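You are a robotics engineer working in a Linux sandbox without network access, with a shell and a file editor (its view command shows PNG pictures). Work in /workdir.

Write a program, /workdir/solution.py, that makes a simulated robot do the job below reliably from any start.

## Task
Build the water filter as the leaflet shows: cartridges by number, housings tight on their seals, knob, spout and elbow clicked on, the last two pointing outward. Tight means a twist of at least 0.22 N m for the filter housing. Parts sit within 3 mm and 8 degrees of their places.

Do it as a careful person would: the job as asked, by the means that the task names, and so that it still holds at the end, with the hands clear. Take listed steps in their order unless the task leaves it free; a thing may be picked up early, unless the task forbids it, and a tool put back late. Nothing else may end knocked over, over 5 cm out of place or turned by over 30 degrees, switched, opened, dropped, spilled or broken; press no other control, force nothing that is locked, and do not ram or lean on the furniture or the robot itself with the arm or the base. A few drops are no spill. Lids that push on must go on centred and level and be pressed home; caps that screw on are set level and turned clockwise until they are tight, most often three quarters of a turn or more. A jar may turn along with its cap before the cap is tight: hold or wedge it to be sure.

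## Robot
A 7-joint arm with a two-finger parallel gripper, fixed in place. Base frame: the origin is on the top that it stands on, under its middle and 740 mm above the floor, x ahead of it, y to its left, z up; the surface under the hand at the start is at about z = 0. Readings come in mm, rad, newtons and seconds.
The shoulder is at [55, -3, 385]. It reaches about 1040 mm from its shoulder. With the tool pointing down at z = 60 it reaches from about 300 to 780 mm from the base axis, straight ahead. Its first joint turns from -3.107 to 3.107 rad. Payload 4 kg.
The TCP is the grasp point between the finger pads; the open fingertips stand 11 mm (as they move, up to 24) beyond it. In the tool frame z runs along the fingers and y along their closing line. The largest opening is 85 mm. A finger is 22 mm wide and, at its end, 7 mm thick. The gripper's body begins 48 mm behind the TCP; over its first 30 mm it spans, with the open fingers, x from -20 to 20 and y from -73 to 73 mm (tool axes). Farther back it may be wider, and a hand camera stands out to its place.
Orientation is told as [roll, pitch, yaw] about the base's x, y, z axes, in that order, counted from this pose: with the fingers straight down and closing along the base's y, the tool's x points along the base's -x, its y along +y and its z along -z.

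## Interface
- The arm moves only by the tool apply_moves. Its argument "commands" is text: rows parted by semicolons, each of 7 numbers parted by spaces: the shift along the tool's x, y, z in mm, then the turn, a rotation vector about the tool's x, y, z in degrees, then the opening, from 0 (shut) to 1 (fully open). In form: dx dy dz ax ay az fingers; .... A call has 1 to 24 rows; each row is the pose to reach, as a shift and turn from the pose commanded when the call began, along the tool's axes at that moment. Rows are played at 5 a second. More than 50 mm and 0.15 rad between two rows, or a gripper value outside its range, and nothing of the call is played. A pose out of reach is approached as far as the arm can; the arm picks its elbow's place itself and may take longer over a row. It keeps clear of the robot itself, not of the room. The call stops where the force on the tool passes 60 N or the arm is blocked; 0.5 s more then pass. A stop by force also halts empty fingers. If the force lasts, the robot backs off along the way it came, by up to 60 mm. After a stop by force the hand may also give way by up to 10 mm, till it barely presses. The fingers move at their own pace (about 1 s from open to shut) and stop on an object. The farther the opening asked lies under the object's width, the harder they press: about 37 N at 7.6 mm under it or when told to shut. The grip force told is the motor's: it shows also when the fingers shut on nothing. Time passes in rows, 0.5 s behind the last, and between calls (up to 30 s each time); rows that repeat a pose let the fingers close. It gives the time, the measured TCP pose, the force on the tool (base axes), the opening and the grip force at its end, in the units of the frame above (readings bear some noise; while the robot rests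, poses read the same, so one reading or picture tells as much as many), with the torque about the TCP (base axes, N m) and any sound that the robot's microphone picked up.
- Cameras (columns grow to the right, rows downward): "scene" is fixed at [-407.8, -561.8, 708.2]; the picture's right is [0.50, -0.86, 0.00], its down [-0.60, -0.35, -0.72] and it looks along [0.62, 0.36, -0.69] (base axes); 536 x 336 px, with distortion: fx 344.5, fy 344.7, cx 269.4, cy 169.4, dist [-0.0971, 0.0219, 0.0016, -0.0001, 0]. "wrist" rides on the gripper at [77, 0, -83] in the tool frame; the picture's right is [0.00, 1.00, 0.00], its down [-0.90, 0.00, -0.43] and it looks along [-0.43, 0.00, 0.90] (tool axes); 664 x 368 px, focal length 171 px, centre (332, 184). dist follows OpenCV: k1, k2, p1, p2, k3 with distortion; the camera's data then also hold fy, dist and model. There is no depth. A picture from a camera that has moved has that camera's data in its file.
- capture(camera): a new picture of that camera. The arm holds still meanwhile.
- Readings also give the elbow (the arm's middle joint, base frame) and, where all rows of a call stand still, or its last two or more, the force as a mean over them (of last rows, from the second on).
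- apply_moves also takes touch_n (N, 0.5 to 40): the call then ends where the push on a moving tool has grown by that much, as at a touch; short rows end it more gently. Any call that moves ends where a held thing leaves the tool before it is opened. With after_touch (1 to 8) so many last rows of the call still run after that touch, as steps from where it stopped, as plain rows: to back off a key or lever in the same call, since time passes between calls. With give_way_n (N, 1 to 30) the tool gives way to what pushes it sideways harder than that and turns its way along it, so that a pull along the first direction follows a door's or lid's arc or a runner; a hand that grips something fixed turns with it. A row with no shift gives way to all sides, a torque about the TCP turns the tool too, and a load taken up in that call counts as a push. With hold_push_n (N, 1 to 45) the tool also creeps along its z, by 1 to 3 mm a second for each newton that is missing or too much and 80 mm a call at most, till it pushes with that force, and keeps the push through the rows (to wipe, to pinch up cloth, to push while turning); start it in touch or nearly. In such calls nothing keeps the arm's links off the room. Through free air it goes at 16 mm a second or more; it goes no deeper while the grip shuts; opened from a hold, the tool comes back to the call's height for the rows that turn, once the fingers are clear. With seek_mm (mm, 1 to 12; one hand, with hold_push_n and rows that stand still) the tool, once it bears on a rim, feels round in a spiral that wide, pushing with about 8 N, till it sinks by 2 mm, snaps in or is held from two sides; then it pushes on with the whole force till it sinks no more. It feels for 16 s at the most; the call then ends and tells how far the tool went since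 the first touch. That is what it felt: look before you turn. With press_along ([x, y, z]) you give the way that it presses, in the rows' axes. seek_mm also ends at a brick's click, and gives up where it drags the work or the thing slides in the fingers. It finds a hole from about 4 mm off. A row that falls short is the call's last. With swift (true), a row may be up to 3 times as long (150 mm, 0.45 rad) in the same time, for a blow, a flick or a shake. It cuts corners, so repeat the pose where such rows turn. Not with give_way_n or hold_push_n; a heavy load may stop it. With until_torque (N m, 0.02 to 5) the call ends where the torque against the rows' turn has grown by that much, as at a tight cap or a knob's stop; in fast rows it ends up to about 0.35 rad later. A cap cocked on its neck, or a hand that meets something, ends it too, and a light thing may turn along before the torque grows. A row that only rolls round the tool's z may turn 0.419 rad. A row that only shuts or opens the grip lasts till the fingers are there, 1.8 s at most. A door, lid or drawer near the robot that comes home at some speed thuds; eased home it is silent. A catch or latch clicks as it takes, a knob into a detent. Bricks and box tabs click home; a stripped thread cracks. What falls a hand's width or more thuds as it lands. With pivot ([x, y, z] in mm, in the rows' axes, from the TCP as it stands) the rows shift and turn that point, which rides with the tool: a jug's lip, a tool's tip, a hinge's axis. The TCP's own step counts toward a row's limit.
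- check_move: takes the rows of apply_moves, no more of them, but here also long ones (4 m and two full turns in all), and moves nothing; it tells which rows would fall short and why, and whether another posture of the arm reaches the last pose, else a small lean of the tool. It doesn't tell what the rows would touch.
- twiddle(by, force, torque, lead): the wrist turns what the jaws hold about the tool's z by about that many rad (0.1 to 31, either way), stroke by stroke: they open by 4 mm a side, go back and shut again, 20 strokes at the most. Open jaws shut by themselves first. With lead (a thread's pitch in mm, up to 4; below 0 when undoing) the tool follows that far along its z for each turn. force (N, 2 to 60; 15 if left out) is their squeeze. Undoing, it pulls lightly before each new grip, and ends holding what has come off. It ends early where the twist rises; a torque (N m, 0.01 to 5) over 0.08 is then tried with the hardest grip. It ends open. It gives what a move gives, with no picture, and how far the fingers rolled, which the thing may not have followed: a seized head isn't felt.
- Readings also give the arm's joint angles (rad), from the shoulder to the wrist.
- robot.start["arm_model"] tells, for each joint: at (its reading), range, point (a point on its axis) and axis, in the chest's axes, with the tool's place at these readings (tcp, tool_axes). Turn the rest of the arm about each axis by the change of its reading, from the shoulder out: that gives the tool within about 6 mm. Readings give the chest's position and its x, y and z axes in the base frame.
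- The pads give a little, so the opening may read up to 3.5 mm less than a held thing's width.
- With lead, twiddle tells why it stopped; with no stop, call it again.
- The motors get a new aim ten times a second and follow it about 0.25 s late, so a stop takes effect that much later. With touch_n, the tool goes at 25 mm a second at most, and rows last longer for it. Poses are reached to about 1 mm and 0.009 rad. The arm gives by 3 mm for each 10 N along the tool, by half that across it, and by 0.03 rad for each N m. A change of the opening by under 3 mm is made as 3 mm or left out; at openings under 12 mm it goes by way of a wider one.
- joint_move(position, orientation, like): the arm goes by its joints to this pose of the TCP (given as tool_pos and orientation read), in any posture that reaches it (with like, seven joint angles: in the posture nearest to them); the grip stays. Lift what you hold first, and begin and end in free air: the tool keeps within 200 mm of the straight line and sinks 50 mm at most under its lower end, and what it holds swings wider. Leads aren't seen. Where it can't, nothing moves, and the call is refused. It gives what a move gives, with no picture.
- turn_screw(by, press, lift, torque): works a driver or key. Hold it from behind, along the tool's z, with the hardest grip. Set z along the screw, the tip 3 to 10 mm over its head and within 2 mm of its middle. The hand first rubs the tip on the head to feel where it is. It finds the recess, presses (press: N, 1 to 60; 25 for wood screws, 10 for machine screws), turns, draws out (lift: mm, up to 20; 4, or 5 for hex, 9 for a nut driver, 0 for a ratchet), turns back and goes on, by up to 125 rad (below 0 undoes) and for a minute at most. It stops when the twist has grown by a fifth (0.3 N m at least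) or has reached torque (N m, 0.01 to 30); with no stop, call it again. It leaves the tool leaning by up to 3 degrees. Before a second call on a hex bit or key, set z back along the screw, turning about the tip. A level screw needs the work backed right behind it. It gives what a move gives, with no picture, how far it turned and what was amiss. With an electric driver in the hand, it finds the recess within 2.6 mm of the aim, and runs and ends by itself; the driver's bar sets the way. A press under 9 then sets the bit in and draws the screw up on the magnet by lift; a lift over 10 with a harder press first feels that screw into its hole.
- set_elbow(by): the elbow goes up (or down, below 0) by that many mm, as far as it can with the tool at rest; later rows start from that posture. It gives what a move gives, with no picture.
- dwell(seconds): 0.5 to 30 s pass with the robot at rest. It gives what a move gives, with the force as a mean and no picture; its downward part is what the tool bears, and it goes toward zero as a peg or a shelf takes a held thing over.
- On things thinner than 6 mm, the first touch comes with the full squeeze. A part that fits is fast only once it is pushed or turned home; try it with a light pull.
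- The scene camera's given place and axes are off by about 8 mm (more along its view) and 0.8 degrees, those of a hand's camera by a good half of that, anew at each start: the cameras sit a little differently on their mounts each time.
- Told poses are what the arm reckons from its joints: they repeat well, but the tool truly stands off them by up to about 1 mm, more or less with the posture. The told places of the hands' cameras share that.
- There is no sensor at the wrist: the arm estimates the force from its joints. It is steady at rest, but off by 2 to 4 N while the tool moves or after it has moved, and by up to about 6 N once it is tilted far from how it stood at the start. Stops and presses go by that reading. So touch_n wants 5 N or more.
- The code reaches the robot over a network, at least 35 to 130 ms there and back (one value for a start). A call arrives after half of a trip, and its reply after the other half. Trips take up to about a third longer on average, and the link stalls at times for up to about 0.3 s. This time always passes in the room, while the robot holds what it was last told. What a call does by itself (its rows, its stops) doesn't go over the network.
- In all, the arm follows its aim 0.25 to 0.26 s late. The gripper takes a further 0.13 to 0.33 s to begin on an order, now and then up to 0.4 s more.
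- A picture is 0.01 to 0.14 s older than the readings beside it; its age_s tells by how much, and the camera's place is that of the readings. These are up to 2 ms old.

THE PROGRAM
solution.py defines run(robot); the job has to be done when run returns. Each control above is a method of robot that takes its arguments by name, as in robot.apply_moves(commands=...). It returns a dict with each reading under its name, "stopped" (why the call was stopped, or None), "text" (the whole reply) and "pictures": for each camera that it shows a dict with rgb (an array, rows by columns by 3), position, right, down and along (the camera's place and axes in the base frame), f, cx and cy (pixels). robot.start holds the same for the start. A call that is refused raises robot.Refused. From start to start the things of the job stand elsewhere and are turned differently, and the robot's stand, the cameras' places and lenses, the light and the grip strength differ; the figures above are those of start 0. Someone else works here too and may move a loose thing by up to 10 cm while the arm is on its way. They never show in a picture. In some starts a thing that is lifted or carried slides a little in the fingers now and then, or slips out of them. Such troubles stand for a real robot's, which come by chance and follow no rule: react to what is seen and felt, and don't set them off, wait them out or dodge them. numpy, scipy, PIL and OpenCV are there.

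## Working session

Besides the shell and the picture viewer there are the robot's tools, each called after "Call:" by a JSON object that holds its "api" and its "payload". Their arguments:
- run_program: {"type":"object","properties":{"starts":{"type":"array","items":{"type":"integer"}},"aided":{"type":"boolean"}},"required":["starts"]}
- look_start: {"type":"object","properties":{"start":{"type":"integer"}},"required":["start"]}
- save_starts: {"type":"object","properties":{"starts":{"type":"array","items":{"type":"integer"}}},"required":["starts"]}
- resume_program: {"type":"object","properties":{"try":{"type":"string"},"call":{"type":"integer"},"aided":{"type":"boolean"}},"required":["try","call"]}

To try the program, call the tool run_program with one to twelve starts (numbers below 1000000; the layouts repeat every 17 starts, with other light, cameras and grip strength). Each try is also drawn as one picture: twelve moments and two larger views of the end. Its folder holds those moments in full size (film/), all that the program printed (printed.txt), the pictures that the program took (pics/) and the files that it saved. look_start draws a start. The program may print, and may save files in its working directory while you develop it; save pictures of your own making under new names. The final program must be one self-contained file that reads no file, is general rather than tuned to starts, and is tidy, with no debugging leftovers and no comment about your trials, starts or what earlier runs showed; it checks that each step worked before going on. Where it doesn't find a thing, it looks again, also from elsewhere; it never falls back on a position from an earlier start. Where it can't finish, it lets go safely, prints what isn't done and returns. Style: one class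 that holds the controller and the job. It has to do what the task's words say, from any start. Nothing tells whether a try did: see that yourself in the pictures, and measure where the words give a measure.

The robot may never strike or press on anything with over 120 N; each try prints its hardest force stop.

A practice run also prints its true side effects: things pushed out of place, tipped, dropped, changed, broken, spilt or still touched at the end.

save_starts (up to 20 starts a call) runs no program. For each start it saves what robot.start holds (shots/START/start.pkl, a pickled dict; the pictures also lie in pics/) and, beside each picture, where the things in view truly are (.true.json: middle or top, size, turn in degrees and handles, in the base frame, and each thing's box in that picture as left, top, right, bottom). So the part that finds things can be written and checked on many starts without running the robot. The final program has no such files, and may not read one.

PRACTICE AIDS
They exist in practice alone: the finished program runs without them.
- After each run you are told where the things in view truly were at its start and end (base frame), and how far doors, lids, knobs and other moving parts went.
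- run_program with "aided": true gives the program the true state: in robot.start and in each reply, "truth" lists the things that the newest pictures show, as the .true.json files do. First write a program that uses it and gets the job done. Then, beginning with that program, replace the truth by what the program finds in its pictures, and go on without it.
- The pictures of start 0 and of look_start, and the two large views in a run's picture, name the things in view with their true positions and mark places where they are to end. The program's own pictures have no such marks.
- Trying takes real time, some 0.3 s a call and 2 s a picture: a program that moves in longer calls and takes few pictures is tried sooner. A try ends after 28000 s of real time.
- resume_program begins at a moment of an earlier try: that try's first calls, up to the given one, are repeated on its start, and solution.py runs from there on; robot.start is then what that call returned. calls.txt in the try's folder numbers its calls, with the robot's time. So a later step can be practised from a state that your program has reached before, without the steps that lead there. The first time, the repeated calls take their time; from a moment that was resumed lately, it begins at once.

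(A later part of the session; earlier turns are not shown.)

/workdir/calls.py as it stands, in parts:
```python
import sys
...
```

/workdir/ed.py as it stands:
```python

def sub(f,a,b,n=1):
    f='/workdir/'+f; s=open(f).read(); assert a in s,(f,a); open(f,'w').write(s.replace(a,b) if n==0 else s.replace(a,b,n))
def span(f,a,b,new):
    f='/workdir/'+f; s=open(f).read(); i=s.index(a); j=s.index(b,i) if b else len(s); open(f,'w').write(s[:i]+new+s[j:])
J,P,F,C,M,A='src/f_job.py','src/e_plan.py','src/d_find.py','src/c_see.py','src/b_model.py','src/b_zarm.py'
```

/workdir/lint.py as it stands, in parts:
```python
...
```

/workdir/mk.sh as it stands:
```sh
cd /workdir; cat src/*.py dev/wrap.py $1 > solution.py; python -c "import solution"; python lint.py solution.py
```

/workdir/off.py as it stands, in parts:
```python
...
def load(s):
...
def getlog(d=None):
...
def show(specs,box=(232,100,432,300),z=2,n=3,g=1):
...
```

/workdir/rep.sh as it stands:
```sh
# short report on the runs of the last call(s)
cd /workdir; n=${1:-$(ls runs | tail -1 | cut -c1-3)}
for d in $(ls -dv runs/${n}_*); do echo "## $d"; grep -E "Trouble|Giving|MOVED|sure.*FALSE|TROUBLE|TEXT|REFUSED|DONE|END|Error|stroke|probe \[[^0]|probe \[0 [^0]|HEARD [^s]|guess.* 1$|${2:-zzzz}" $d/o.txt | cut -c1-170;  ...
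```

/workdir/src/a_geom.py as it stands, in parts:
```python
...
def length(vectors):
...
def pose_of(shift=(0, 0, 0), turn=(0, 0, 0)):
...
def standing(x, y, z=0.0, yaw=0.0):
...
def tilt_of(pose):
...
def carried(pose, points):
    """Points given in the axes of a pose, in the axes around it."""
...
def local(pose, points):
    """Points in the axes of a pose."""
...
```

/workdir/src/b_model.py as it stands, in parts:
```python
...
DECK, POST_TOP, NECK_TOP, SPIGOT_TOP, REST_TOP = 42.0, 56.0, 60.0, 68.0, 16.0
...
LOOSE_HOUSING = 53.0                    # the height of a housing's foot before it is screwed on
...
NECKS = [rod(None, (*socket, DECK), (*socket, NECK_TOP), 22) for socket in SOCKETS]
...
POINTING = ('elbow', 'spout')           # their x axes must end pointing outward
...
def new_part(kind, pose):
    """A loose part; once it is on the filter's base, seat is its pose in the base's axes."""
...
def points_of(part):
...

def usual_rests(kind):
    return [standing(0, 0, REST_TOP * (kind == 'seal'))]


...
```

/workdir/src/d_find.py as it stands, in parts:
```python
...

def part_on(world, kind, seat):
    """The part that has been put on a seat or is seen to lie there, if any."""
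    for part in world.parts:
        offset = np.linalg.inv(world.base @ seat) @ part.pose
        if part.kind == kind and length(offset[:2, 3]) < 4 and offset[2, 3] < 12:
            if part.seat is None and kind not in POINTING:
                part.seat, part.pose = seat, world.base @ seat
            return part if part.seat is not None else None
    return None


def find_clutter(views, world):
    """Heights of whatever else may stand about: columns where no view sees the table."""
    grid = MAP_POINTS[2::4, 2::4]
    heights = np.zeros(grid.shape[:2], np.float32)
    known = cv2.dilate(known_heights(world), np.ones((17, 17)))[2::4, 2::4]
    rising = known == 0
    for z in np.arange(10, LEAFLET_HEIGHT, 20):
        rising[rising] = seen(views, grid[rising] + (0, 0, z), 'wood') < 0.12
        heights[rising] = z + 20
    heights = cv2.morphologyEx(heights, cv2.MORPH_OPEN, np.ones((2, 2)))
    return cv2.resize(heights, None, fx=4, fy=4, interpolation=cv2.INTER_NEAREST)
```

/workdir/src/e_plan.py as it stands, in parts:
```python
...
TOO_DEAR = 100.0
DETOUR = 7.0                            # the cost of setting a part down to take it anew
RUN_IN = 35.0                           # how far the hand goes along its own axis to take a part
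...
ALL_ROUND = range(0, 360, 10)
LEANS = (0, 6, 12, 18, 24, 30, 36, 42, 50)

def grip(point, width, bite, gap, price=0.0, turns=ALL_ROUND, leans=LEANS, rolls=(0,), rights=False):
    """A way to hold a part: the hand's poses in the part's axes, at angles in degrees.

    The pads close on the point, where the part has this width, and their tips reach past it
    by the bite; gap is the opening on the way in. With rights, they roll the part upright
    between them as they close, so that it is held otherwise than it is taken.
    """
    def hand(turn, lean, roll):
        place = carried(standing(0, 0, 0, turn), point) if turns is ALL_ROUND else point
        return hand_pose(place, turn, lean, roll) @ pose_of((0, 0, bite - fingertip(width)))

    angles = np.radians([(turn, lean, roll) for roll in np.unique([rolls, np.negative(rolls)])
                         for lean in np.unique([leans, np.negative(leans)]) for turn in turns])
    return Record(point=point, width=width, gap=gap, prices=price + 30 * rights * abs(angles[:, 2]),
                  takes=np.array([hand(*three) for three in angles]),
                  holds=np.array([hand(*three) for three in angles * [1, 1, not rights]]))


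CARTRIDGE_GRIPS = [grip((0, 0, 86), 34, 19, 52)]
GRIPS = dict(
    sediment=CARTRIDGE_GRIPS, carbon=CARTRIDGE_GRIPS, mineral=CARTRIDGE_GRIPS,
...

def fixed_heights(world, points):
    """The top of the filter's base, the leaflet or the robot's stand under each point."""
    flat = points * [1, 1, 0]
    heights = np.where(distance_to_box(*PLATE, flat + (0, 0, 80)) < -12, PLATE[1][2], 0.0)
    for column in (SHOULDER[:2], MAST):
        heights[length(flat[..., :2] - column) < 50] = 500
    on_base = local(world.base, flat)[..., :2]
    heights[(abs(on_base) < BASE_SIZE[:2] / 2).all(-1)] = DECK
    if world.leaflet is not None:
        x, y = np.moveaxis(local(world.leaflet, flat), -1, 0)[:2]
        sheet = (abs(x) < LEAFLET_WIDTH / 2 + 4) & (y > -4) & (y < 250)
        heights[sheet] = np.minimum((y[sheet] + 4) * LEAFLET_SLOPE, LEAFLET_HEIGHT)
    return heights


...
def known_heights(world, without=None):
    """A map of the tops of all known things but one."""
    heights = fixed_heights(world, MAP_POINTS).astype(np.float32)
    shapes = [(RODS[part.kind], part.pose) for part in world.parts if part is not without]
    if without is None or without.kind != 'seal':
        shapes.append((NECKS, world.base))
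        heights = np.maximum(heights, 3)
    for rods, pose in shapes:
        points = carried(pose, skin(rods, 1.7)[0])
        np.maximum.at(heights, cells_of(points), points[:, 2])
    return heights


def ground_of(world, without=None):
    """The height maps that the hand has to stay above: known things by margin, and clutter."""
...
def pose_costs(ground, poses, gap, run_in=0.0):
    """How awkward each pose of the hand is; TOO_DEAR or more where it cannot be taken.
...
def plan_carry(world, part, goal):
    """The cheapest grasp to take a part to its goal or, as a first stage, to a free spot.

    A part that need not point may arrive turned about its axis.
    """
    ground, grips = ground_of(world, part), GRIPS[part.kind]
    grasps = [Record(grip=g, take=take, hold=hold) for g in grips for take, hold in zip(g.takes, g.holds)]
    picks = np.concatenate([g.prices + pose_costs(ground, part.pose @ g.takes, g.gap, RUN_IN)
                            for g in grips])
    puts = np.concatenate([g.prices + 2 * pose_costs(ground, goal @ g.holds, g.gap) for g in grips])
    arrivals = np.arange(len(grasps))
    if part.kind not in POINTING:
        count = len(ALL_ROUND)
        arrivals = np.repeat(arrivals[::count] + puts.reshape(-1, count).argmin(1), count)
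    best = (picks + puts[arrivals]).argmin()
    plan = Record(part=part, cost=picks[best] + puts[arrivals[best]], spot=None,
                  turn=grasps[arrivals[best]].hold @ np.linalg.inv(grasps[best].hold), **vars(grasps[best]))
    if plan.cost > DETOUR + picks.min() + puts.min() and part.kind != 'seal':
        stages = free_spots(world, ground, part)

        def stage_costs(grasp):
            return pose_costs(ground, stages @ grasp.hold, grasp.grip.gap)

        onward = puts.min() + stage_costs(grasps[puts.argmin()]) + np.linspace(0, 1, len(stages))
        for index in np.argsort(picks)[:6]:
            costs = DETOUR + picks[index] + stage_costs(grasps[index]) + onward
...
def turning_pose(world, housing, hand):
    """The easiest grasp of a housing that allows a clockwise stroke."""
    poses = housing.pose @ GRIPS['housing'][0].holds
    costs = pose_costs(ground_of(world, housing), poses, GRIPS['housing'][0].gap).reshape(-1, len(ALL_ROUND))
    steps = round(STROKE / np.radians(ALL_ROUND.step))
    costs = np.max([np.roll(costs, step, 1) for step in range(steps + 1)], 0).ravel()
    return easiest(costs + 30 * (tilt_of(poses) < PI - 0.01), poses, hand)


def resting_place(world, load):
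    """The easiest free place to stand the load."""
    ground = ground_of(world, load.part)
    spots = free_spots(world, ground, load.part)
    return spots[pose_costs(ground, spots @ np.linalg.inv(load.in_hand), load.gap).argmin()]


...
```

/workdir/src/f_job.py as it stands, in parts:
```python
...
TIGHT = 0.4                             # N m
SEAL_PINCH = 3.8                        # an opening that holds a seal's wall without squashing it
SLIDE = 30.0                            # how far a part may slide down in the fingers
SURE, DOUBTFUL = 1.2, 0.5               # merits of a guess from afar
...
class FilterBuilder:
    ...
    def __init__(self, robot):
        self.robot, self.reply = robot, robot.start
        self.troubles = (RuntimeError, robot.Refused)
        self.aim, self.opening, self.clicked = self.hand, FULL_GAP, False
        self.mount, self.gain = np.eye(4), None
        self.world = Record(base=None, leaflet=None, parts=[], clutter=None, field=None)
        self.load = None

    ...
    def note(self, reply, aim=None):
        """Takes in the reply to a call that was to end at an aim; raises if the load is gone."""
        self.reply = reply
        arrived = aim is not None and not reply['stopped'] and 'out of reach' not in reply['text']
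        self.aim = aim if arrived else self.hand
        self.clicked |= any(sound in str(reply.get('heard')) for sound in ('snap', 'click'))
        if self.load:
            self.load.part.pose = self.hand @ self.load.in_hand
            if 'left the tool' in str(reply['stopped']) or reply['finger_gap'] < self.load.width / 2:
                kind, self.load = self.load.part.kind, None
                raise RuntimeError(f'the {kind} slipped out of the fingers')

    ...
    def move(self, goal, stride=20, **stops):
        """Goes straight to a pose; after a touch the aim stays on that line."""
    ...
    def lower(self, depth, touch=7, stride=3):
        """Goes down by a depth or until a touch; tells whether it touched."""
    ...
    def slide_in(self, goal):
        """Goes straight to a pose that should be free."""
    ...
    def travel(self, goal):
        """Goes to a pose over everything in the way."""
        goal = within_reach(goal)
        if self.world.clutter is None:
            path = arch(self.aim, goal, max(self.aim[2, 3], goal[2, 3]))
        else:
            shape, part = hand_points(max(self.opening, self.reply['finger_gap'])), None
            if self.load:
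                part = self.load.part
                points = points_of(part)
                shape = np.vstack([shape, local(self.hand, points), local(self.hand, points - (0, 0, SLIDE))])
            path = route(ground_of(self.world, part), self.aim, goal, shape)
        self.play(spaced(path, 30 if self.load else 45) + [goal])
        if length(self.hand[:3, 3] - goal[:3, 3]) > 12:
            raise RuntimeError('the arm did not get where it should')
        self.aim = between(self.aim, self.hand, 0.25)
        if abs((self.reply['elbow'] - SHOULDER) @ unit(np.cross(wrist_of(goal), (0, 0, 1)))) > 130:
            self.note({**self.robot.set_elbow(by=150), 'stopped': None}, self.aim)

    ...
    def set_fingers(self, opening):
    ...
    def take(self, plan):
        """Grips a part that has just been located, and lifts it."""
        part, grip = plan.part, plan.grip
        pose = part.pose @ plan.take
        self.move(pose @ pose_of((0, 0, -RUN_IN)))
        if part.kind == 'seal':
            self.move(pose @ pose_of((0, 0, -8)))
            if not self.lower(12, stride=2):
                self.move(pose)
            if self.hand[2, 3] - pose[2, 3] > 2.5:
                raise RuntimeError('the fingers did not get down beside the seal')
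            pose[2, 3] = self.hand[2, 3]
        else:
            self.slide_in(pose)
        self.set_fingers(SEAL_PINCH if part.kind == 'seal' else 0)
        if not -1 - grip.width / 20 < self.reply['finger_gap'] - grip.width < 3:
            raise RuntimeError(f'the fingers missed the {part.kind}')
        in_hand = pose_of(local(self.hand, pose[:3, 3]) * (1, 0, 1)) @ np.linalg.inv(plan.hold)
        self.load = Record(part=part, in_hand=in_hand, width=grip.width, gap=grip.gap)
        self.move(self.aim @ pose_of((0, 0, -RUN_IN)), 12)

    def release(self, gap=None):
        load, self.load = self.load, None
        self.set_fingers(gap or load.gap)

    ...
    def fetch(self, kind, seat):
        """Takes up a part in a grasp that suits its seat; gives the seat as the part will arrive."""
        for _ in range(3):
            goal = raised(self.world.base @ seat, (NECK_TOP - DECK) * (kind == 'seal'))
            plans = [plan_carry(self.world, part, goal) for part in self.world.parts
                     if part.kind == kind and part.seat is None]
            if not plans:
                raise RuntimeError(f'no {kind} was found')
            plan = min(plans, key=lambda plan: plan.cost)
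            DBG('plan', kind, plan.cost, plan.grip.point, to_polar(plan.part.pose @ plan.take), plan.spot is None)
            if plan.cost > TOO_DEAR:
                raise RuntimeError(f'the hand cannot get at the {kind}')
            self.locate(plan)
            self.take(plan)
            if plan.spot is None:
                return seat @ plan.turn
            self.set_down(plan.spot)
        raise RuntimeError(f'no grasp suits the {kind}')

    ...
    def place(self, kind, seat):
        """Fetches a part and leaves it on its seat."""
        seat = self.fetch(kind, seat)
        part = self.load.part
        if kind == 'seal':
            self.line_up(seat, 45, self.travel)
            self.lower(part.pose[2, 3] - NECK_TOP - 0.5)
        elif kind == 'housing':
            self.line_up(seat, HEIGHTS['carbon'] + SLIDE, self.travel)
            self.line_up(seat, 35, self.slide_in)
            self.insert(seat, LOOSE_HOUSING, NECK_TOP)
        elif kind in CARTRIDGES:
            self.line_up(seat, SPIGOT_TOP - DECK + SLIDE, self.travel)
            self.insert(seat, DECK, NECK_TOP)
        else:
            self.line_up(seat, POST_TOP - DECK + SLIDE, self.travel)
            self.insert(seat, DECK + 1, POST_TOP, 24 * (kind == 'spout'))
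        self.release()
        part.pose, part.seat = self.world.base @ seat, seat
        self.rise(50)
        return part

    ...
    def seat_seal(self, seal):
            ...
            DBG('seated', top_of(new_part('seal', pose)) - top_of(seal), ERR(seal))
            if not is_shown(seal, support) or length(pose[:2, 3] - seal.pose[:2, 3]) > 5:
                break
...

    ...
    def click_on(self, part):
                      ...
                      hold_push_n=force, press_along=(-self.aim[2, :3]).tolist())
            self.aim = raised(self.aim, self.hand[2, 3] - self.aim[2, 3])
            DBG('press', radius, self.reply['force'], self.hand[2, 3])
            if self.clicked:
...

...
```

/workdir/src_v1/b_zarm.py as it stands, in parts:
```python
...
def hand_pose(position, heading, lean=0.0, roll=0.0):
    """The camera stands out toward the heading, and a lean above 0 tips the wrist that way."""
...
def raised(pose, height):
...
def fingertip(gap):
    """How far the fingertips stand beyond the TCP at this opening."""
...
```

Call:
{"api": "run_program", "payload": {"starts": [9,11,13,15], "aided": true}}

```text
start 9: the program ran to its end; ended at 787 s after 340 calls; force stops 0; side effects: none; picture: runs/024_start9/film.png
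truly, at the start (base frame, mm): water filter base middle [389.0, 65.0, 34.0], turned -126.0 degrees; housing seal middle [607.0, 40.0, 19.0], turned -134.0 degrees; sediment cartridge middle [704.0, 121.0, 50.0], turned -148.0 degrees; housing seal middle [545.0, -25.0, 19.0], turned -134.0 degrees; carbon cartridge middle [572.0, 249.0, 50.0], turned 33.0 degrees; housing seal middle [483.0, -90.0, 19.0], turned -134.0 degrees; mineral cartridge middle [766.0, 201.0, 50.0], turned 72.0 degrees; filter housing middle [204.0, -100.0, 58.0], turned -151.0 degrees; filter housing middle [281.0, -153.0, 58.0], turned -137.0 degrees; filter housing middle [311.0, -294.0, 58.0], turned -7.0 degrees; gooseneck spout middle [186.0, -212.0, 65.0], turned -112.0 degrees; inlet elbow middle [487.0, 313.0, 18.0], turned -111.0 degrees; flow knob middle [606.0, 177.0, 13.0], turned 83.0 degrees; leaflet middle [639.0, -155.0, 133.0], turned -133.0 degrees
truly, at the end (base frame, mm): water filter base middle [386.0, 65.0, 34.0], turned -126.0 degrees; sediment cartridge middle [442.0, 129.0, 92.0], turned -148.0 degrees; carbon cartridge middle [392.0, 60.0, 92.0], turned 23.0 degrees; mineral cartridge middle [343.0, -9.0, 92.0], turned -39.0 degrees; filter housing middle [343.0, -9.0, 104.0], turned -71.0 degrees; filter housing middle [393.0, 60.0, 104.0], turned -89.0 degrees; filter housing middle [443.0, 129.0, 104.0], turned 45.0 degrees; gooseneck spout middle [186.0, -212.0, 65.0], turned -112.0 degrees; inlet elbow middle [483.0, 184.0, 60.0], turned -126.0 degrees; flow knob middle [279.0, -38.0, 55.0], turned -8.0 degrees; seal rest middle [545.0, -24.0, 8.0], turned -133.0 degrees; leaflet middle [639.0, -155.0, 133.0], turned -133.0 degrees

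start 11: the program ran to its end; ended at 877 s after 351 calls; force stops 0; side effects: none; picture: runs/024_start11/film.png
truly, at the start (base frame, mm): water filter base middle [128.0, -239.0, 34.0], turned -141.0 degrees; housing seal middle [300.0, -285.0, 19.0], turned -134.0 degrees; sediment cartridge middle [300.0, -111.0, 50.0], turned -136.0 degrees; housing seal middle [238.0, -350.0, 19.0], turned -134.0 degrees; carbon cartridge middle [246.0, -9.0, 50.0], turned -134.0 degrees; housing seal middle [175.0, -414.0, 19.0], turned -134.0 degrees; mineral cartridge middle [391.0, -144.0, 50.0], turned -89.0 degrees; filter housing middle [-94.0, -434.0, 58.0], turned -139.0 degrees; filter housing middle [-42.0, -500.0, 58.0], turned -109.0 degrees; filter housing middle [154.0, -629.0, 58.0], turned 71.0 degrees; gooseneck spout middle [-166.0, -304.0, 65.0], turned 67.0 degrees; inlet elbow middle [329.0, -6.0, 18.0], turned -177.0 degrees; flow knob middle [370.0, -59.0, 13.0], turned 153.0 degrees; leaflet middle [362.0, -442.0, 133.0], turned -138.0 degrees; seal rest middle [238.0, -350.0, 8.0], turned -134.0 degrees
truly, at the end (base frame, mm): water filter base middle [127.0, -235.0, 34.0], turned -142.0 degrees; housing seal middle [64.0, -293.0, 44.0], turned -122.0 degrees; sediment cartridge middle [200.0, -190.0, 92.0], turned -168.0 degrees; carbon cartridge middle [133.0, -242.0, 92.0], turned 124.0 degrees; mineral cartridge middle [65.0, -294.0, 92.0], turned -170.0 degrees; filter housing middle [132.0, -242.0, 104.0], turned -151.0 degrees; filter housing middle [199.0, -190.0, 104.0], turned -89.0 degrees; filter housing middle [65.0, -294.0, 104.0], turned 85.0 degrees; gooseneck spout middle [12.0, -357.0, 107.0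], turned -143.0 degrees; inlet elbow middle [254.0, -148.0, 60.0], turned -143.0 degrees; flow knob middle [-5.0, -303.0, 55.0], turned 21.0 degrees; seal rest middle [236.0, -350.0, 8.0], turned -134.0 degrees; leaflet middle [362.0, -442.0, 133.0], turned -138.0 degrees

start 13: the program ran to its end; ended at 721 s after 305 calls; force stops 0; side effects: none; picture: runs/024_start13/film.png
truly, at the start (base frame, mm): water filter base middle [420.0, -78.0, 34.0], turned -33.0 degrees; housing seal middle [456.0, 113.0, 19.0], turned -52.0 degrees; sediment cartridge middle [295.0, 144.0, 50.0], turned -154.0 degrees; housing seal middle [511.0, 42.0, 19.0], turned -52.0 degrees; carbon cartridge middle [233.0, 169.0, 50.0], turned -17.0 degrees; housing seal middle [566.0, -30.0, 19.0], turned -52.0 degrees; mineral cartridge middle [400.0, 256.0, 50.0], turned -52.0 degrees; filter housing middle [572.0, -274.0, 58.0], turned -37.0 degrees; filter housing middle [672.0, -170.0, 58.0], turned 49.0 degrees; filter housing middle [815.0, -218.0, 58.0], turned 55.0 degrees; gooseneck spout middle [699.0, -266.0, 65.0], turned 102.0 degrees; inlet elbow middle [145.0, 117.0, 18.0], turned 166.0 degrees; flow knob middle [336.0, 270.0, 13.0], turned 139.0 degrees; seal rest middle [511.0, 42.0, 8.0], turned -52.0 degrees; leaflet middle [658.0, 120.0, 133.0], turned -45.0 degrees
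truly, at the end (base frame, mm): water filter base middle [419.0, -79.0, 34.0], turned -33.0 degrees; sediment cartridge middle [351.0, -26.0, 92.0], turned -153.0 degrees; carbon cartridge middle [423.0, -71.0, 92.0], turned -76.0 degrees; mineral cartridge middle [494.0, -118.0, 92.0], turned -101.0 degrees; filter housing middle [352.0, -26.0, 104.0], turned -13.0 degrees; filter housing middle [423.0, -72.0, 104.0], turned 57.0 degrees; filter housing middle [495.0, -118.0, 104.0], turned 28.0 degrees; gooseneck spout middle [699.0, -266.0, 65.0], turned 102.0 degrees; inlet elbow middle [145.0, 117.0, 18.0], turned 166.0 degrees; flow knob middle [527.0, -180.0, 55.0], turned 29.0 degrees; seal rest middle [511.0, 41.0, 8.0], turned -52.0 degrees; leaflet middle [658.0, 120.0, 133.0], turned -45.0 degrees

start 15: the program ran to its end; ended at 676 s after 338 calls; force stops 0; side effects: none; picture: runs/024_start15/film.png
truly, at the start (base frame, mm): water filter base middle [417.0, 31.0, 34.0], turned -136.0 degrees; housing seal middle [584.0, 48.0, 19.0], turned -130.0 degrees; sediment cartridge middle [538.0, 266.0, 50.0], turned 143.0 degrees; housing seal middle [527.0, -21.0, 19.0], turned -130.0 degrees; carbon cartridge middle [490.0, 307.0, 50.0], turned -46.0 degrees; housing seal middle [469.0, -90.0, 19.0], turned -130.0 degrees; mineral cartridge middle [761.0, 120.0, 50.0], turned -95.0 degrees; filter housing middle [198.0, -94.0, 58.0], turned -77.0 degrees; filter housing middle [253.0, -184.0, 58.0], turned -144.0 degrees; filter housing middle [338.0, -223.0, 58.0], turned -34.0 degrees; gooseneck spout middle [127.0, -185.0, 65.0], turned -172.0 degrees; inlet elbow middle [681.0, 409.0, 18.0], turned -130.0 degrees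; flow knob middle [690.0, 228.0, 13.0], turned 76.0 degrees
truly, at the end (base frame, mm): water filter base middle [417.0, 31.0, 34.0], turned -136.0 degrees; housing seal middle [483.0, 84.0, 45.0], turned -130.0 degrees; sediment cartridge middle [538.0, 266.0, 50.0], turned 143.0 degrees; housing seal middle [355.0, -32.0, 57.0], turned 176.0 degrees; carbon cartridge middle [490.0, 307.0, 50.0], turned -46.0 degrees; housing seal middle [423.0, 24.0, 45.0], turned -47.0 degrees; mineral cartridge middle [761.0, 120.0, 50.0], turned -95.0 degrees; filter housing middle [198.0, -94.0, 58.0], turned -77.0 degrees; filter housing middle [253.0, -184.0, 58.0], turned -144.0 degrees; filter housing middle [338.0, -223.0, 58.0], turned -34.0 degrees; gooseneck spout middle [127.0, -185.0, 65.0], turned -172.0 degrees; inlet elbow middle [681.0, 409.0, 18.0], turned -130.0 degrees; flow knob middle [690.0, 228.0, 13.0], turned 76.0 degrees; seal rest middle [527.0, -23.0, 8.0], turned -130.0 degrees; leaflet middle [631.0, -178.0, 133.0], turned -137.0 degrees
```

```bash
cd /workdir && ./rep.sh 024 "straddle|pointing|press|unwound" | cut -c1-130
```

```text
## runs/024_start9
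184 unwound [0.4 0.52 0.11 1.95 -0.1 0.68 -0.38]
218 unwound [0.27 0.42 0.13 2.15 -0.11 0.59 -0.18]
251 unwound [0.25 0.34 0.36 2.32 -0.25 0.53 -0.1]
277 probe [0 4.5] 55.9
283 probe [1.5 0] 54.5
286 probe [-1.5 0] 43.2
292 press 0.5 [-0.8 -2.1 24.6] 93.9
314 pointing -0.7 0.53 true [0.4 -0.2 1] tilt 0 yaw -0
319 press 0.5 [-5.1 -1.5 25.1] 103
Trouble: the arm did not get where it should
323 TROUBLE 0 [189.6 -202.6 209.4] [186 -212 65] tilt 0;
Trouble: the arm did not get where it should
327 TROUBLE 1 [189.3 -202.5 327.9] [186 -212 65] tilt 0;
Trouble: the arm did not get where it should
331 TROUBLE 2 [189.3 -202.5 327.6] [186 -212 65] tilt 0;
Trouble: the arm did not get where it should
335 TROUBLE 3 [189.5 -202.7 327.7] [186 -212 65] tilt 0;
Giving up: the spout could not be fitted. Not fitted: spout
    DBG('DONE', self.look_from([overlook(self.world.base[:3, 3], HIGH)]) and FINAL())
    raise RuntimeError('the arm did not get where it should')
RuntimeError: the arm did not get where it should
END calls 340 cpu 33 time 787.4
## runs/024_start11
121 straddle 0.7 -0.9 56.8
200 unwound [0.08 1.01 1.83 2.48 -1.02 1.26 -0.1]
235 unwound [-0.69 0.32 0.74 2.44 -0.47 0.49 -0.55]
270 unwound [-0.94 0.42 0.8 2.32 -0.57 0.6 -0.44]
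300 press 0.5 [0.9 2 24] 91.8
322 pointing -0.61 0.39 true [-1.3 0.5 1] tilt 0 yaw -1
327 press 0.5 [-2.7 -2.5 25.9] 104
351 DONE sed 2 car 1 min 0 hou 1 hou 1 hou 1 kno 0 elb 2/y-1 spo 1/y-1
END calls 351 cpu 38 time 877.3
## runs/024_start13
190 unwound [0.18 0.35 0.35 2.3 -0.24 0.52 -0.37]
224 unwound [0.08 0.48 0.38 2.07 -0.29 0.65 -0.36]
257 unwound [-0.08 0.6 0.27 1.8 -0.21 0.77 -0.37]
286 press 0.5 [-8 4.1 24.7] 91.7
Trouble: the arm did not get where it should
289 TROUBLE 0 [175.2 118.5 118.4] [145 117 18] tilt 0;
Trouble: the arm did not get where it should
293 TROUBLE 1 [176.3 118.5 327.6] [145 117 18] tilt 0;
Trouble: the arm did not get where it should
297 TROUBLE 2 [175.9 118.2 327.5] [145 117 18] tilt 0;
Trouble: the arm did not get where it should
301 TROUBLE 3 [175.9 118.4 327.5] [145 117 18] tilt 0;
Giving up: the elbow could not be fitted. Not fitted: elbow, spout
    DBG('DONE', self.look_from([overlook(self.world.base[:3, 3], HIGH)]) and FINAL())
    raise RuntimeError('the arm did not get where it should')
RuntimeError: the arm did not get where it should
END calls 305 cpu 33 time 721.4
## runs/024_start15
 98 TEXT apply_moves stopped in row 7: the held thing left the tool; the commanded pose is now the measured one
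Trouble: the seal slipped out of the fingers
 99 MOVED housing seal [527 -21 19] [495 -18 14] tilt 156
 99 TROUBLE 0 [435.3 -3.5 125.7] [483 84 45] tilt 0; [495 -18 14] tilt 156; [470 -92 19] tilt 0;
181 TEXT apply_moves stopped in row 10: the held thing left the tool; the commanded pose is now the measured one
Trouble: the seal slipped out of the fingers
182 TROUBLE 0 [359 -58.3 89] [483 84 45] tilt 0; [355 -33 63] tilt 180; [423 24 45] tilt 0;
Trouble: the hand cannot get at the seal
229 TROUBLE 1 [356.9 -19.8 124.8] [483 84 45] tilt 0; [355 -32 57] tilt 153; [423 24 45] tilt 0;
Trouble: the hand cannot get at the seal
281 TROUBLE 2 [475.1 313.6 180] [483 84 45] tilt 0; [355 -32 57] tilt 153; [423 24 45] tilt 0;
Trouble: the hand cannot get at the seal
333 TROUBLE 3 [492.9 293.7 178.9] [483 84 45] tilt 0; [355 -32 57] tilt 153; [423 24 45] tilt 0;
Giving up: the seal could not be fitted. Not fitted: seal, sediment, carbon, mineral, housing, housing, housing, knob, elbow, spou
338 DONE sed 194 car 293 min 430 hou 340 hou 258 hou 180 kno 487 elb 317/y6 spo 211/y-36
END calls 338 cpu 74 time 676.1
```

```bash
cd /workdir && awk '$1>=92 && $1<230' runs/024_start15/o.txt | grep -vE "sure|FALSE|leaflet" | cut -c1-110; python calls.py 024_start15 95 98 20; python calls.py 024_start15 175 185 20;  python - <<'E'
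exec(open('/workdir/off.py').read())
S,L=getlog('024_start15')
caps=[i for i in range(1,230) if L[i-1][0]=='capture']
show([(L,i) for i in [c['i'] for c in S['cases'] if c['tag']=='locate'][5:6]+[179,182,229]],(202,90,462,290),1.5,4)
E
```

```text
 92 locate seal 0.9 true [1.1 -0.3 -0.5] tilt 0 
 99 MOVED housing seal [527 -21 19] [495 -18 14] tilt 156
 99 TROUBLE 0 [435.3 -3.5 125.7] [483 84 45] tilt 0; [495 -18 14] tilt 156; [470 -92 19] tilt 0;
126 base 0.95 [-1.46 -1.04]
130 examine elbow 0.7 0.76 [-3 3.4 2.3 8.2 4.4 -2.8] 
130 doubt elbow 1.18 0.7 [-444 -86.1 0] REAL
136 examine spout 0.49 0.63 [-0.4 -0.1 3.9 0.1 -1.3 1.1] 
136 doubt spout 1.15 0.49 [343 -34.1 0] REAL
140 examine sediment 0.76 0.75 [1.5 -0.5 0 -0.5 -0.6 0] 
140 doubt sediment 1.09 0.76 [-249.8 -83.3 0] REAL
144 examine seal 0.51 0.82 [0.6 0.1 -3.3 24.7 4 0] 
144 doubt seal 1.05 0.82 [-21.9 91.2 12.7] REAL
148 examine carbon 0.81 0.82 [1.2 0.7 -1.2 0 -0.5 0] 
148 doubt carbon 0.86 0.81 [-244.2 -146.4 0] REAL
148 plan seal 0.42 [0 -24.6 2] [-0.24 397.3 40.7 -1.08 0 0] 1
150 locate seal 0.94 true [2.5 0.2 0.5] tilt 0 
152 locate seal 0.94 true [2.2 0.1 0.5] tilt 0 
159 base 0.99 [1.34 0.85]
159 load seal true [0.6 -0.7 1.4] tilt 1
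167 examine seal 0.82 0.81 [1.3 0.2 1.4 -0.1 -0.7 -0] 
167 seated 0 true [1.4 -1.3 0.5] tilt 0
167 plan seal 9.13 [0 -24.6 2] [0.15 341.2 45.4 0.64 -0.07 -0.43] 1
169 locate seal 0.95 true [-0.3 -0.6 -1] tilt 156 
171 locate seal 0.9 true [-0.3 -0.5 -1] tilt 156 
179 base 1 [-0.6 -0.09]
179 load seal true [-5.8 -0.7 -9.5] tilt 162
182 TROUBLE 0 [359 -58.3 89] [483 84 45] tilt 0; [355 -33 63] tilt 180; [423 24 45] tilt 0;
209 base 0.94 [-0.8 -0.7]
215 examine spout 0.51 0.62 [0.3 -0.1 1.7 -0.4 -1.2 0.9] 
215 doubt spout 1.11 0.51 [343.5 -34.6 0] REAL
219 examine sediment 0.76 0.76 [0.6 -0 -0.6 -0.2 0 -0] 
219 doubt sediment 1.09 0.76 [-249.9 -83.2 0] REAL
223 examine carbon 0.84 0.85 [1.1 0.6 -0.6 -0.1 -0.4 -0] 
223 doubt carbon 0.91 0.84 [-244.1 -146.2 0] REAL
228 examine seal 0.25 0.96 [2.8 -4.5 13.7 24.8 12.1 0] 
228 doubt seal 0.9 0.96 [88.6 4.44 55.7] REAL
228 plan seal 1e+04 [0 24.6 2] [0.02 164.9 87.8 -2.34 0.21 0.44] 1
229 TROUBLE 1 [356.9 -19.8 124.8] [483 84 45] tilt 0; [355 -32 57] tilt 153; [423 24 45] tilt 0;
95 apply {'touch_n': 7} 8 [531.5 -44.7  40. ] F [-1. -2.  2.] gap 18.0/0 stopped in row 8: th 
96 apply  2 [531.6 -44.8  40. ] F [-0. -2.  1.] gap 6.5/5  
97 apply  5 [531.6 -44.9  74.7] F [ 0. -2.  0.] gap 6.5/5  
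98 apply  9 [435.3  -3.5 125.7] F [-0. -1. -0.] gap 4.4/0 stopped in row 7: th 
175 apply  3 [503.2 -27.7  45.5] F [-0. -1. -0.] gap 18.0/0  
176 apply  2 [503.1 -27.7  45.4] F [-0. -1. -0.] gap 6.5/8  
177 apply  5 [491.  -19.2  77.6] F [-0. -1. -0.] gap 4.1/3  
178 apply  15 [359.1 -58.4 111.6] F [ 0. -0.  2.] gap 4.1/4  
179 capture
180 apply  2 [359.2 -58.3 111.9] F [ 0. -0.  2.] gap 4.1/4  
181 apply {'touch_n': 7} 11 [359.  -58.3  89. ] F [ 0. -2.  4.] gap 4.1/0 stopped in row 10: t 
182 capture
183 apply  2 [359.1 -58.3  89.1] F [ 0. -2.  3.] gap 12.1/0  
184 apply  5 [359.4 -58.3 134.6] F [-0. -1. -0.] gap 12.1/0  
185 apply  8 [358.5 -58.7 339.9] F [ 0. -1.  0.] gap 12.1/0  
```

View /workdir/v/a.png

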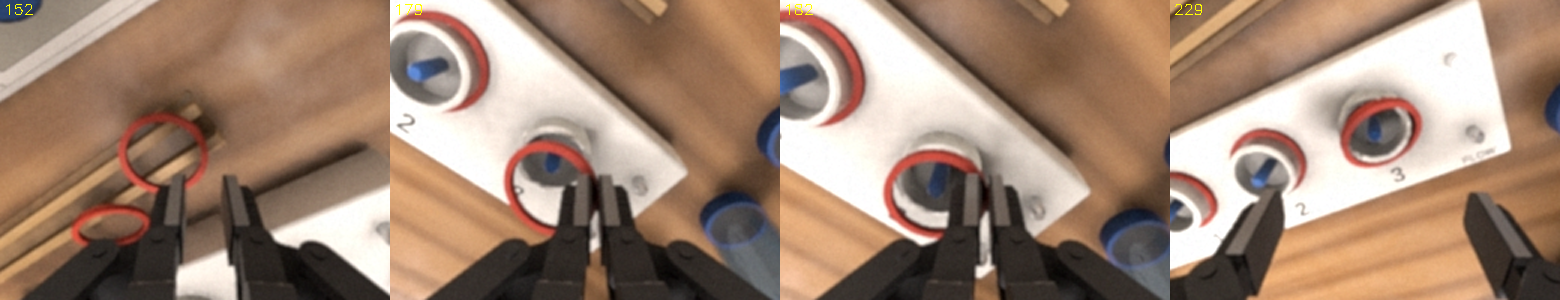

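```bash
cd /workdir && grep -h "load knob" runs/024_start9/o.txt; python - <<'E'
exec(open('/workdir/ed.py').read())
sub(J,"""        arrived = aim is not None and not reply['stopped'] and 'out of reach' not in reply['text']
""","""        arrived = aim is not None and not reply['stopped'] and length((aim - self.hand)[:3, 3]) < 1.8
""")
sub(J,"""        if length(self.hand[:3, 3] - goal[:3, 3]) > 12:
            raise""","""        if length(self.hand[:3, 3] - goal[:3, 3]) > 12 or 'out of reach' in self.reply['text']:
            self.aim = self.hand
            raise""")
sub(J,"            self.aim = raised(self.aim, self.hand[2, 3] - self.aim[2, 3])\n","")
sub(J,"SEAL_PINCH = 3.8                        # an opening that holds a seal's wall without squashing it\n","")
span(J,"        self.move(pose @ pose_of((0, 0, -RUN_IN)))\n        if part.kind","    def release(",'''        self.world.tried.append(pose)
        self.move(pose @ pose_of((0, 0, -RUN_IN)))
        if grip.width < 7:
            self.slide_in(pose @ pose_of((0, 0, -8)))
            if self.lower(12, stride=2) and self.hand[2, 3] - pose[2, 3] > 2.5:
                raise RuntimeError(f'the fingers did not get down beside the {part.kind}')
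        else:
            self.slide_in(pose)
        self.set_fingers(grip.pinch)
        width = self.reply['finger_gap']
        if not -1 - grip.width / 20 < width - grip.width < 3:
            raise RuntimeError(f'the fingers missed the {part.kind}')
        in_hand = pose_of(local(self.hand, pose[:3, 3]) * (1, 0, 1)) @ np.linalg.inv(plan.hold)
        self.load = Record(part=part, in_hand=in_hand, width=width, gap=grip.gap)
        self.world.tried.pop()
        self.move(self.aim @ pose_of((0, 0, -RUN_IN)), 12)

''')
sub(J,"    def release(self, gap=None):","    def release(self):"); sub(J,"gap or load.gap","load.gap")
sub(J,"clutter=None, field=None)","clutter=None, field=None, tried=[])")
sub(J,"""            self.lower(part.pose[2, 3] - NECK_TOP - 0.5)
""","""            if self.reply['finger_gap'] < self.load.width - 1.2:
                raise RuntimeError('the seal sags in the fingers')
            self.lower(part.pose[2, 3] - NECK_TOP - 1)
""")
sub(J,"(NECK_TOP - DECK) * (kind == 'seal'))","(NECK_TOP + 1 - DECK) * (kind == 'seal'))")
sub(J,"length(pose[:2, 3] - seal.pose[:2, 3]) > 5:","not is_on(new_part('seal', pose), seal.pose):")
span(F,"def part_on(","def find_clutter",'''def is_on(part, goal):
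    """Whether a part lies so near its goal that it only needs fastening."""
    offset = np.linalg.inv(goal) @ part.pose
    return length(offset[:2, 3]) < 3 and offset[2, 3] < 15 and tilt_of(offset) < 0.4


def part_on(world, kind, seat):
    """The part that has been put on a seat or is seen to lie there, if any."""
    for part in world.parts:
        if part.kind == kind and is_on(part, world.base @ seat):
            if part.seat is None and kind not in POINTING:
                part.seat, part.pose = seat, world.base @ seat
            return part if part.seat is not None else None
    return None


''')
span(M,"def usual_rests",None,'''def resting(kind, level, tilt=0.0, spin=0.0):
    """A part's pose when it is spun about its own axis, tilted, and then set down on a level."""
    pose = pose_of(turn=(0, tilt, 0)) @ standing(0, 0, 0, spin)
    return pose_of((0, 0, level - points_of(new_part(kind, pose))[:, 2].min())) @ pose


def usual_rests(kind):
    return [resting(kind, REST_TOP * (kind == 'seal'))]


def odd_rests(kind):
    """How a part may have come to rest after it slipped or was moved."""
    if kind == 'seal':
        return [resting(kind, NECK_TOP)] + [resting(kind, level, tilt)
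                                            for level in (0, DECK) for tilt in (0, 0.45, 0.9, 1.3)]
    return [resting(kind, LOOSE_HOUSING if kind == 'housing' else DECK)]

''')
span(P,"def grip(","def fixed_heights",'''def grip(point, width, bite, gap, price=0.0, turns=ALL_ROUND, leans=LEANS, rolls=(0,), pinch=0.0,
         kept=(1, 1), exact=True):
    """A way to hold a part: the hand's poses in the part's axes, at angles in degrees.

    The pads close on the point, where the part has this width, and their tips reach past it by
    the bite; gap is the opening on the way in, and pinch the one asked for to hold. kept tells
    whether lean and roll last while the part is held, or whether it rights itself between the
    pads. A grip that is not exact serves only to move a part to a free spot.
    """
    def hand(turn, lean, roll):
        place = carried(standing(0, 0, 0, turn), point) if turns is ALL_ROUND else point
        return hand_pose(place, turn, lean, roll) @ pose_of((0, 0, bite - fingertip(width)))

    angles = np.radians([(turn, lean, roll) for roll in np.unique([rolls, np.negative(rolls)])
                         for lean in np.unique([leans, np.negative(leans)]) for turn in turns])
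    return Record(point=point, width=width, gap=gap, pinch=pinch, exact=exact,
                  prices=price + 30 * (1 - kept[1]) * abs(angles[:, 2]),
                  takes=np.array([hand(*three) for three in angles]),
                  holds=np.array([hand(*three) for three in angles * (1, *kept)]))


CARTRIDGE_GRIPS = [grip((0, 0, 82), 34, 19, 52)]
GRIPS = dict(
    sediment=CARTRIDGE_GRIPS, carbon=CARTRIDGE_GRIPS, mineral=CARTRIDGE_GRIPS,
    seal=[grip((0, side, 2 + 0.19 * lean), 6, 2, 18, lean / 2, leans=(lean,), pinch=3.5)
          for side in (-24.6, 24.6) for lean in (0, 3, 6, 9, 12)]
    + [grip((0, 0, 2.5), 53, 7, 68, leans=range(0, 90, 10), pinch=50, kept=(0, 1), exact=False)],
    housing=[grip((0, 0, 106), 55, 22, 70), grip((0, 0, 106), 55, 13, 70, 1.0)],
    knob=[grip((0, 0, 16), 28, 12, 42), grip((0, 0, 18), 28, 7, 42, 2.0)],
    elbow=[grip((0, 0, 20), 26, 16, 40, 0.0, (-15, 0, 15, 165, 180, 195)),
           grip((0, 0, 24), 26, 12, 40, 1.0, (-15, 0, 15, 165, 180, 195)),
           grip((25, 0, 26), 16, 18, 32, 2.0, (0, 180), LEANS[:7], LEANS),
           grip((25, 0, 26), 16, 9, 32, 4.0, (0, 180), LEANS[:7], LEANS),
           grip((8.5, 0, 26), 43, 9, 55, 5.0, (90, 270))],
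    spout=[grip((3, 0, 106), 8, 19, 30, 0.0, (0, 180), LEANS[:7], LEANS[:4], kept=(1, 0)),
           grip((7, 0, 117), 8, 12, 26, 2.0, (0, 180), LEANS[:7], LEANS[:4], kept=(1, 0)),
           grip((14, 0, 124), 8, 10, 22, 4.0, (0, 180), LEANS[:7], LEANS[:5], kept=(1, 0))])


''')
sub(P,'''    if without is None or without.kind != 'seal':
        shapes.append((NECKS, world.base))
        heights = np.maximum(heights, 3)
''','''    for_seal = without is not None and without.kind == 'seal'
    if not for_seal:
        heights = np.maximum(heights, 3)
    if not for_seal or without.seat is None:
        shapes.append((NECKS, world.base))
''')
sub(P,'''    """A map of the tops of all known things but one."""''','''    """A map of the tops of all known things but one part and, for a seal on its seat, the necks."""''')
sub(P,'''    puts = np.concatenate([g.prices + 2 * pose_costs(ground, goal @ g.holds, g.gap) for g in grips])
''','''    for pose in world.tried:
        misfits = np.array([grasp.take for grasp in grasps]) - np.linalg.inv(part.pose) @ pose
        picks += DETOUR * (length(misfits[:, :3, 3]) / 25 + length(misfits[:, :3, 0]) < 0.6)
    puts = np.concatenate([g.prices + 2 * pose_costs(ground, goal @ g.holds, g.gap) + TOO_DEAR * (not g.exact)
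                           for g in grips])
''')
sub(P," + puts.min() and part.kind != 'seal':"," + puts.min():")
sub(P,"""    poses = housing.pose @ GRIPS['housing'][0].holds
    costs = pose_costs(ground_of(world, housing), poses, GRIPS['housing'][0].gap).reshape(-1, len(ALL_ROUND))""","""    poses = housing.pose @ TURNING_GRIP.holds
    costs = pose_costs(ground_of(world, housing), poses, TURNING_GRIP.gap).reshape(-1, len(ALL_ROUND))""")
sub(P,"grip((0, 0, 106), 55, 13, 70, 1.0)],","TURNING_GRIP],")
sub(P,"GRIPS = dict(","TURNING_GRIP = grip((0, 0, 106), 55, 13, 70, 1.0)\nGRIPS = dict(")
sub(J,"GRIPS['housing'][0].gap","TURNING_GRIP.gap")
E
cat t10.py | head -40
```

```text
271 load knob true [1.1 -0.5 0.3] tilt 0
exec(open('off.py').read())
W=pickle.load(open('data/worlds.pkl','rb'))
for s,w in [(int(a),W[int(a)]) for a in sys.argv[1:]] or W.items():
    if s==14:
        V,T=load(s); w.parts.append(Record(kind='spout',pose=[p for k,p in tparts(T) if k=='spout'][0],seat=None))
    w.field=cv2.convexHull(np.float32([p.pose[:2,3] for p in w.parts]))
    t0=time.time(); out=[]
    for kind,seat in STEPS:
      for it in range(3):
        pl=min([plan_carry(w,p,raised(w.base@seat,dict(seal=18,housing=6).get(kind,0))) for p in w.parts if p.kind==kind and p.seat is None],key=lambda p:p.cost); p=pl.part
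        if pl.cost>4.5 or kind in POINTING: out.append('%s %.0f/%.0f,%.0f@%d%s'%(kind[:4],pl.cost,*np.degrees(to_polar(p.pose@pl.take)[4:]),pl.grip.point[2],'' if pl.spot is None else '>%d'%length(pl.spot[:3,3]-p.pose[:3,3])))
        if pl.spot is None: break
        p.pose=pl.spot
      p.pose=w.base@seat; p.seat=seat
    print(s,' '.join(out),'t',round(time.time()-t0,1))
```

```bash
cd /workdir && sed -i 's/    t0=time.time(); out=\[\]/    t0=time.time(); out=[]; w.tried=[]/; s/seal=18/seal=19/' t10.py && python t10.py; ./mk.sh
```

```text
0 seal 9/6,0@3 elbo 15/0,0@20>0 elbo 10/6,12@26 spou 2/0,0@106 t 16.6
18 carb 6/18,0@82 elbo 12/12,-0@26 spou 2/0,0@106 t 10.6
2 hous 7/18,0@106 knob 6/6,-0@16 elbo 9/6,12@26 spou 19/-18,-0@117 t 10.6
3 elbo 15/0,12@26 spou 8/0,0@106 t 10.3
4 elbo 17/6,0@20>122 elbo 10/-0,6@26 spou 2/0,0@106 t 11.2
5 carb 7/18,0@82 elbo 11/0,12@26 spou 2/0,0@106 t 17.9
6 carb 10/24,0@82 elbo 8/6,0@26 spou 2/0,0@106 t 10.5
7 hous 11/24,0@106 knob 34/-42,0@18 elbo 11/0,0@20>50 elbo 5/0,0@26 spou 12/18,0@117 t 11.9
8 carb 6/18,0@82 elbo 41/42,0@26>246 elbo 11/6,12@26 spou 3/0,0@106 t 11.6
9 hous 7/18,-0@106 knob 18/24,-0@18 elbo 5/0,0@26 spou 5/-6,-0@106 t 10.6
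10 hous 7/18,-0@106 knob 37/-50,0@18 elbo 5/0,0@26 spou 7/12,0@106 t 10.5
11 elbo 7/6,6@26 spou 3/0,0@106 t 14.3
12 hous 7/18,0@106 knob 23/30,0@18 elbo 8/0,-12@26 spou 10/18,0@106 t 11.2
13 hous 7/-18,0@106 elbo 25/24,-6@26>201 elbo 11/0,12@26 spou 2/0,0@106 t 11.2
14 hous 5/12,0@106 hous 6/12,0@106 knob 7/6,0@16 elbo 5/0,0@26 spou 19/18,0@117 t 11.3
15 hous 7/18,0@106 knob 20/30,0@18 elbo 11/-6,0@20>167 elbo 5/0,0@26 spou 12/18,0@106 t 10.2
16 hous 5/12,0@106 elbo 7/6,6@26 spou 2/0,0@106 t 10.9
```

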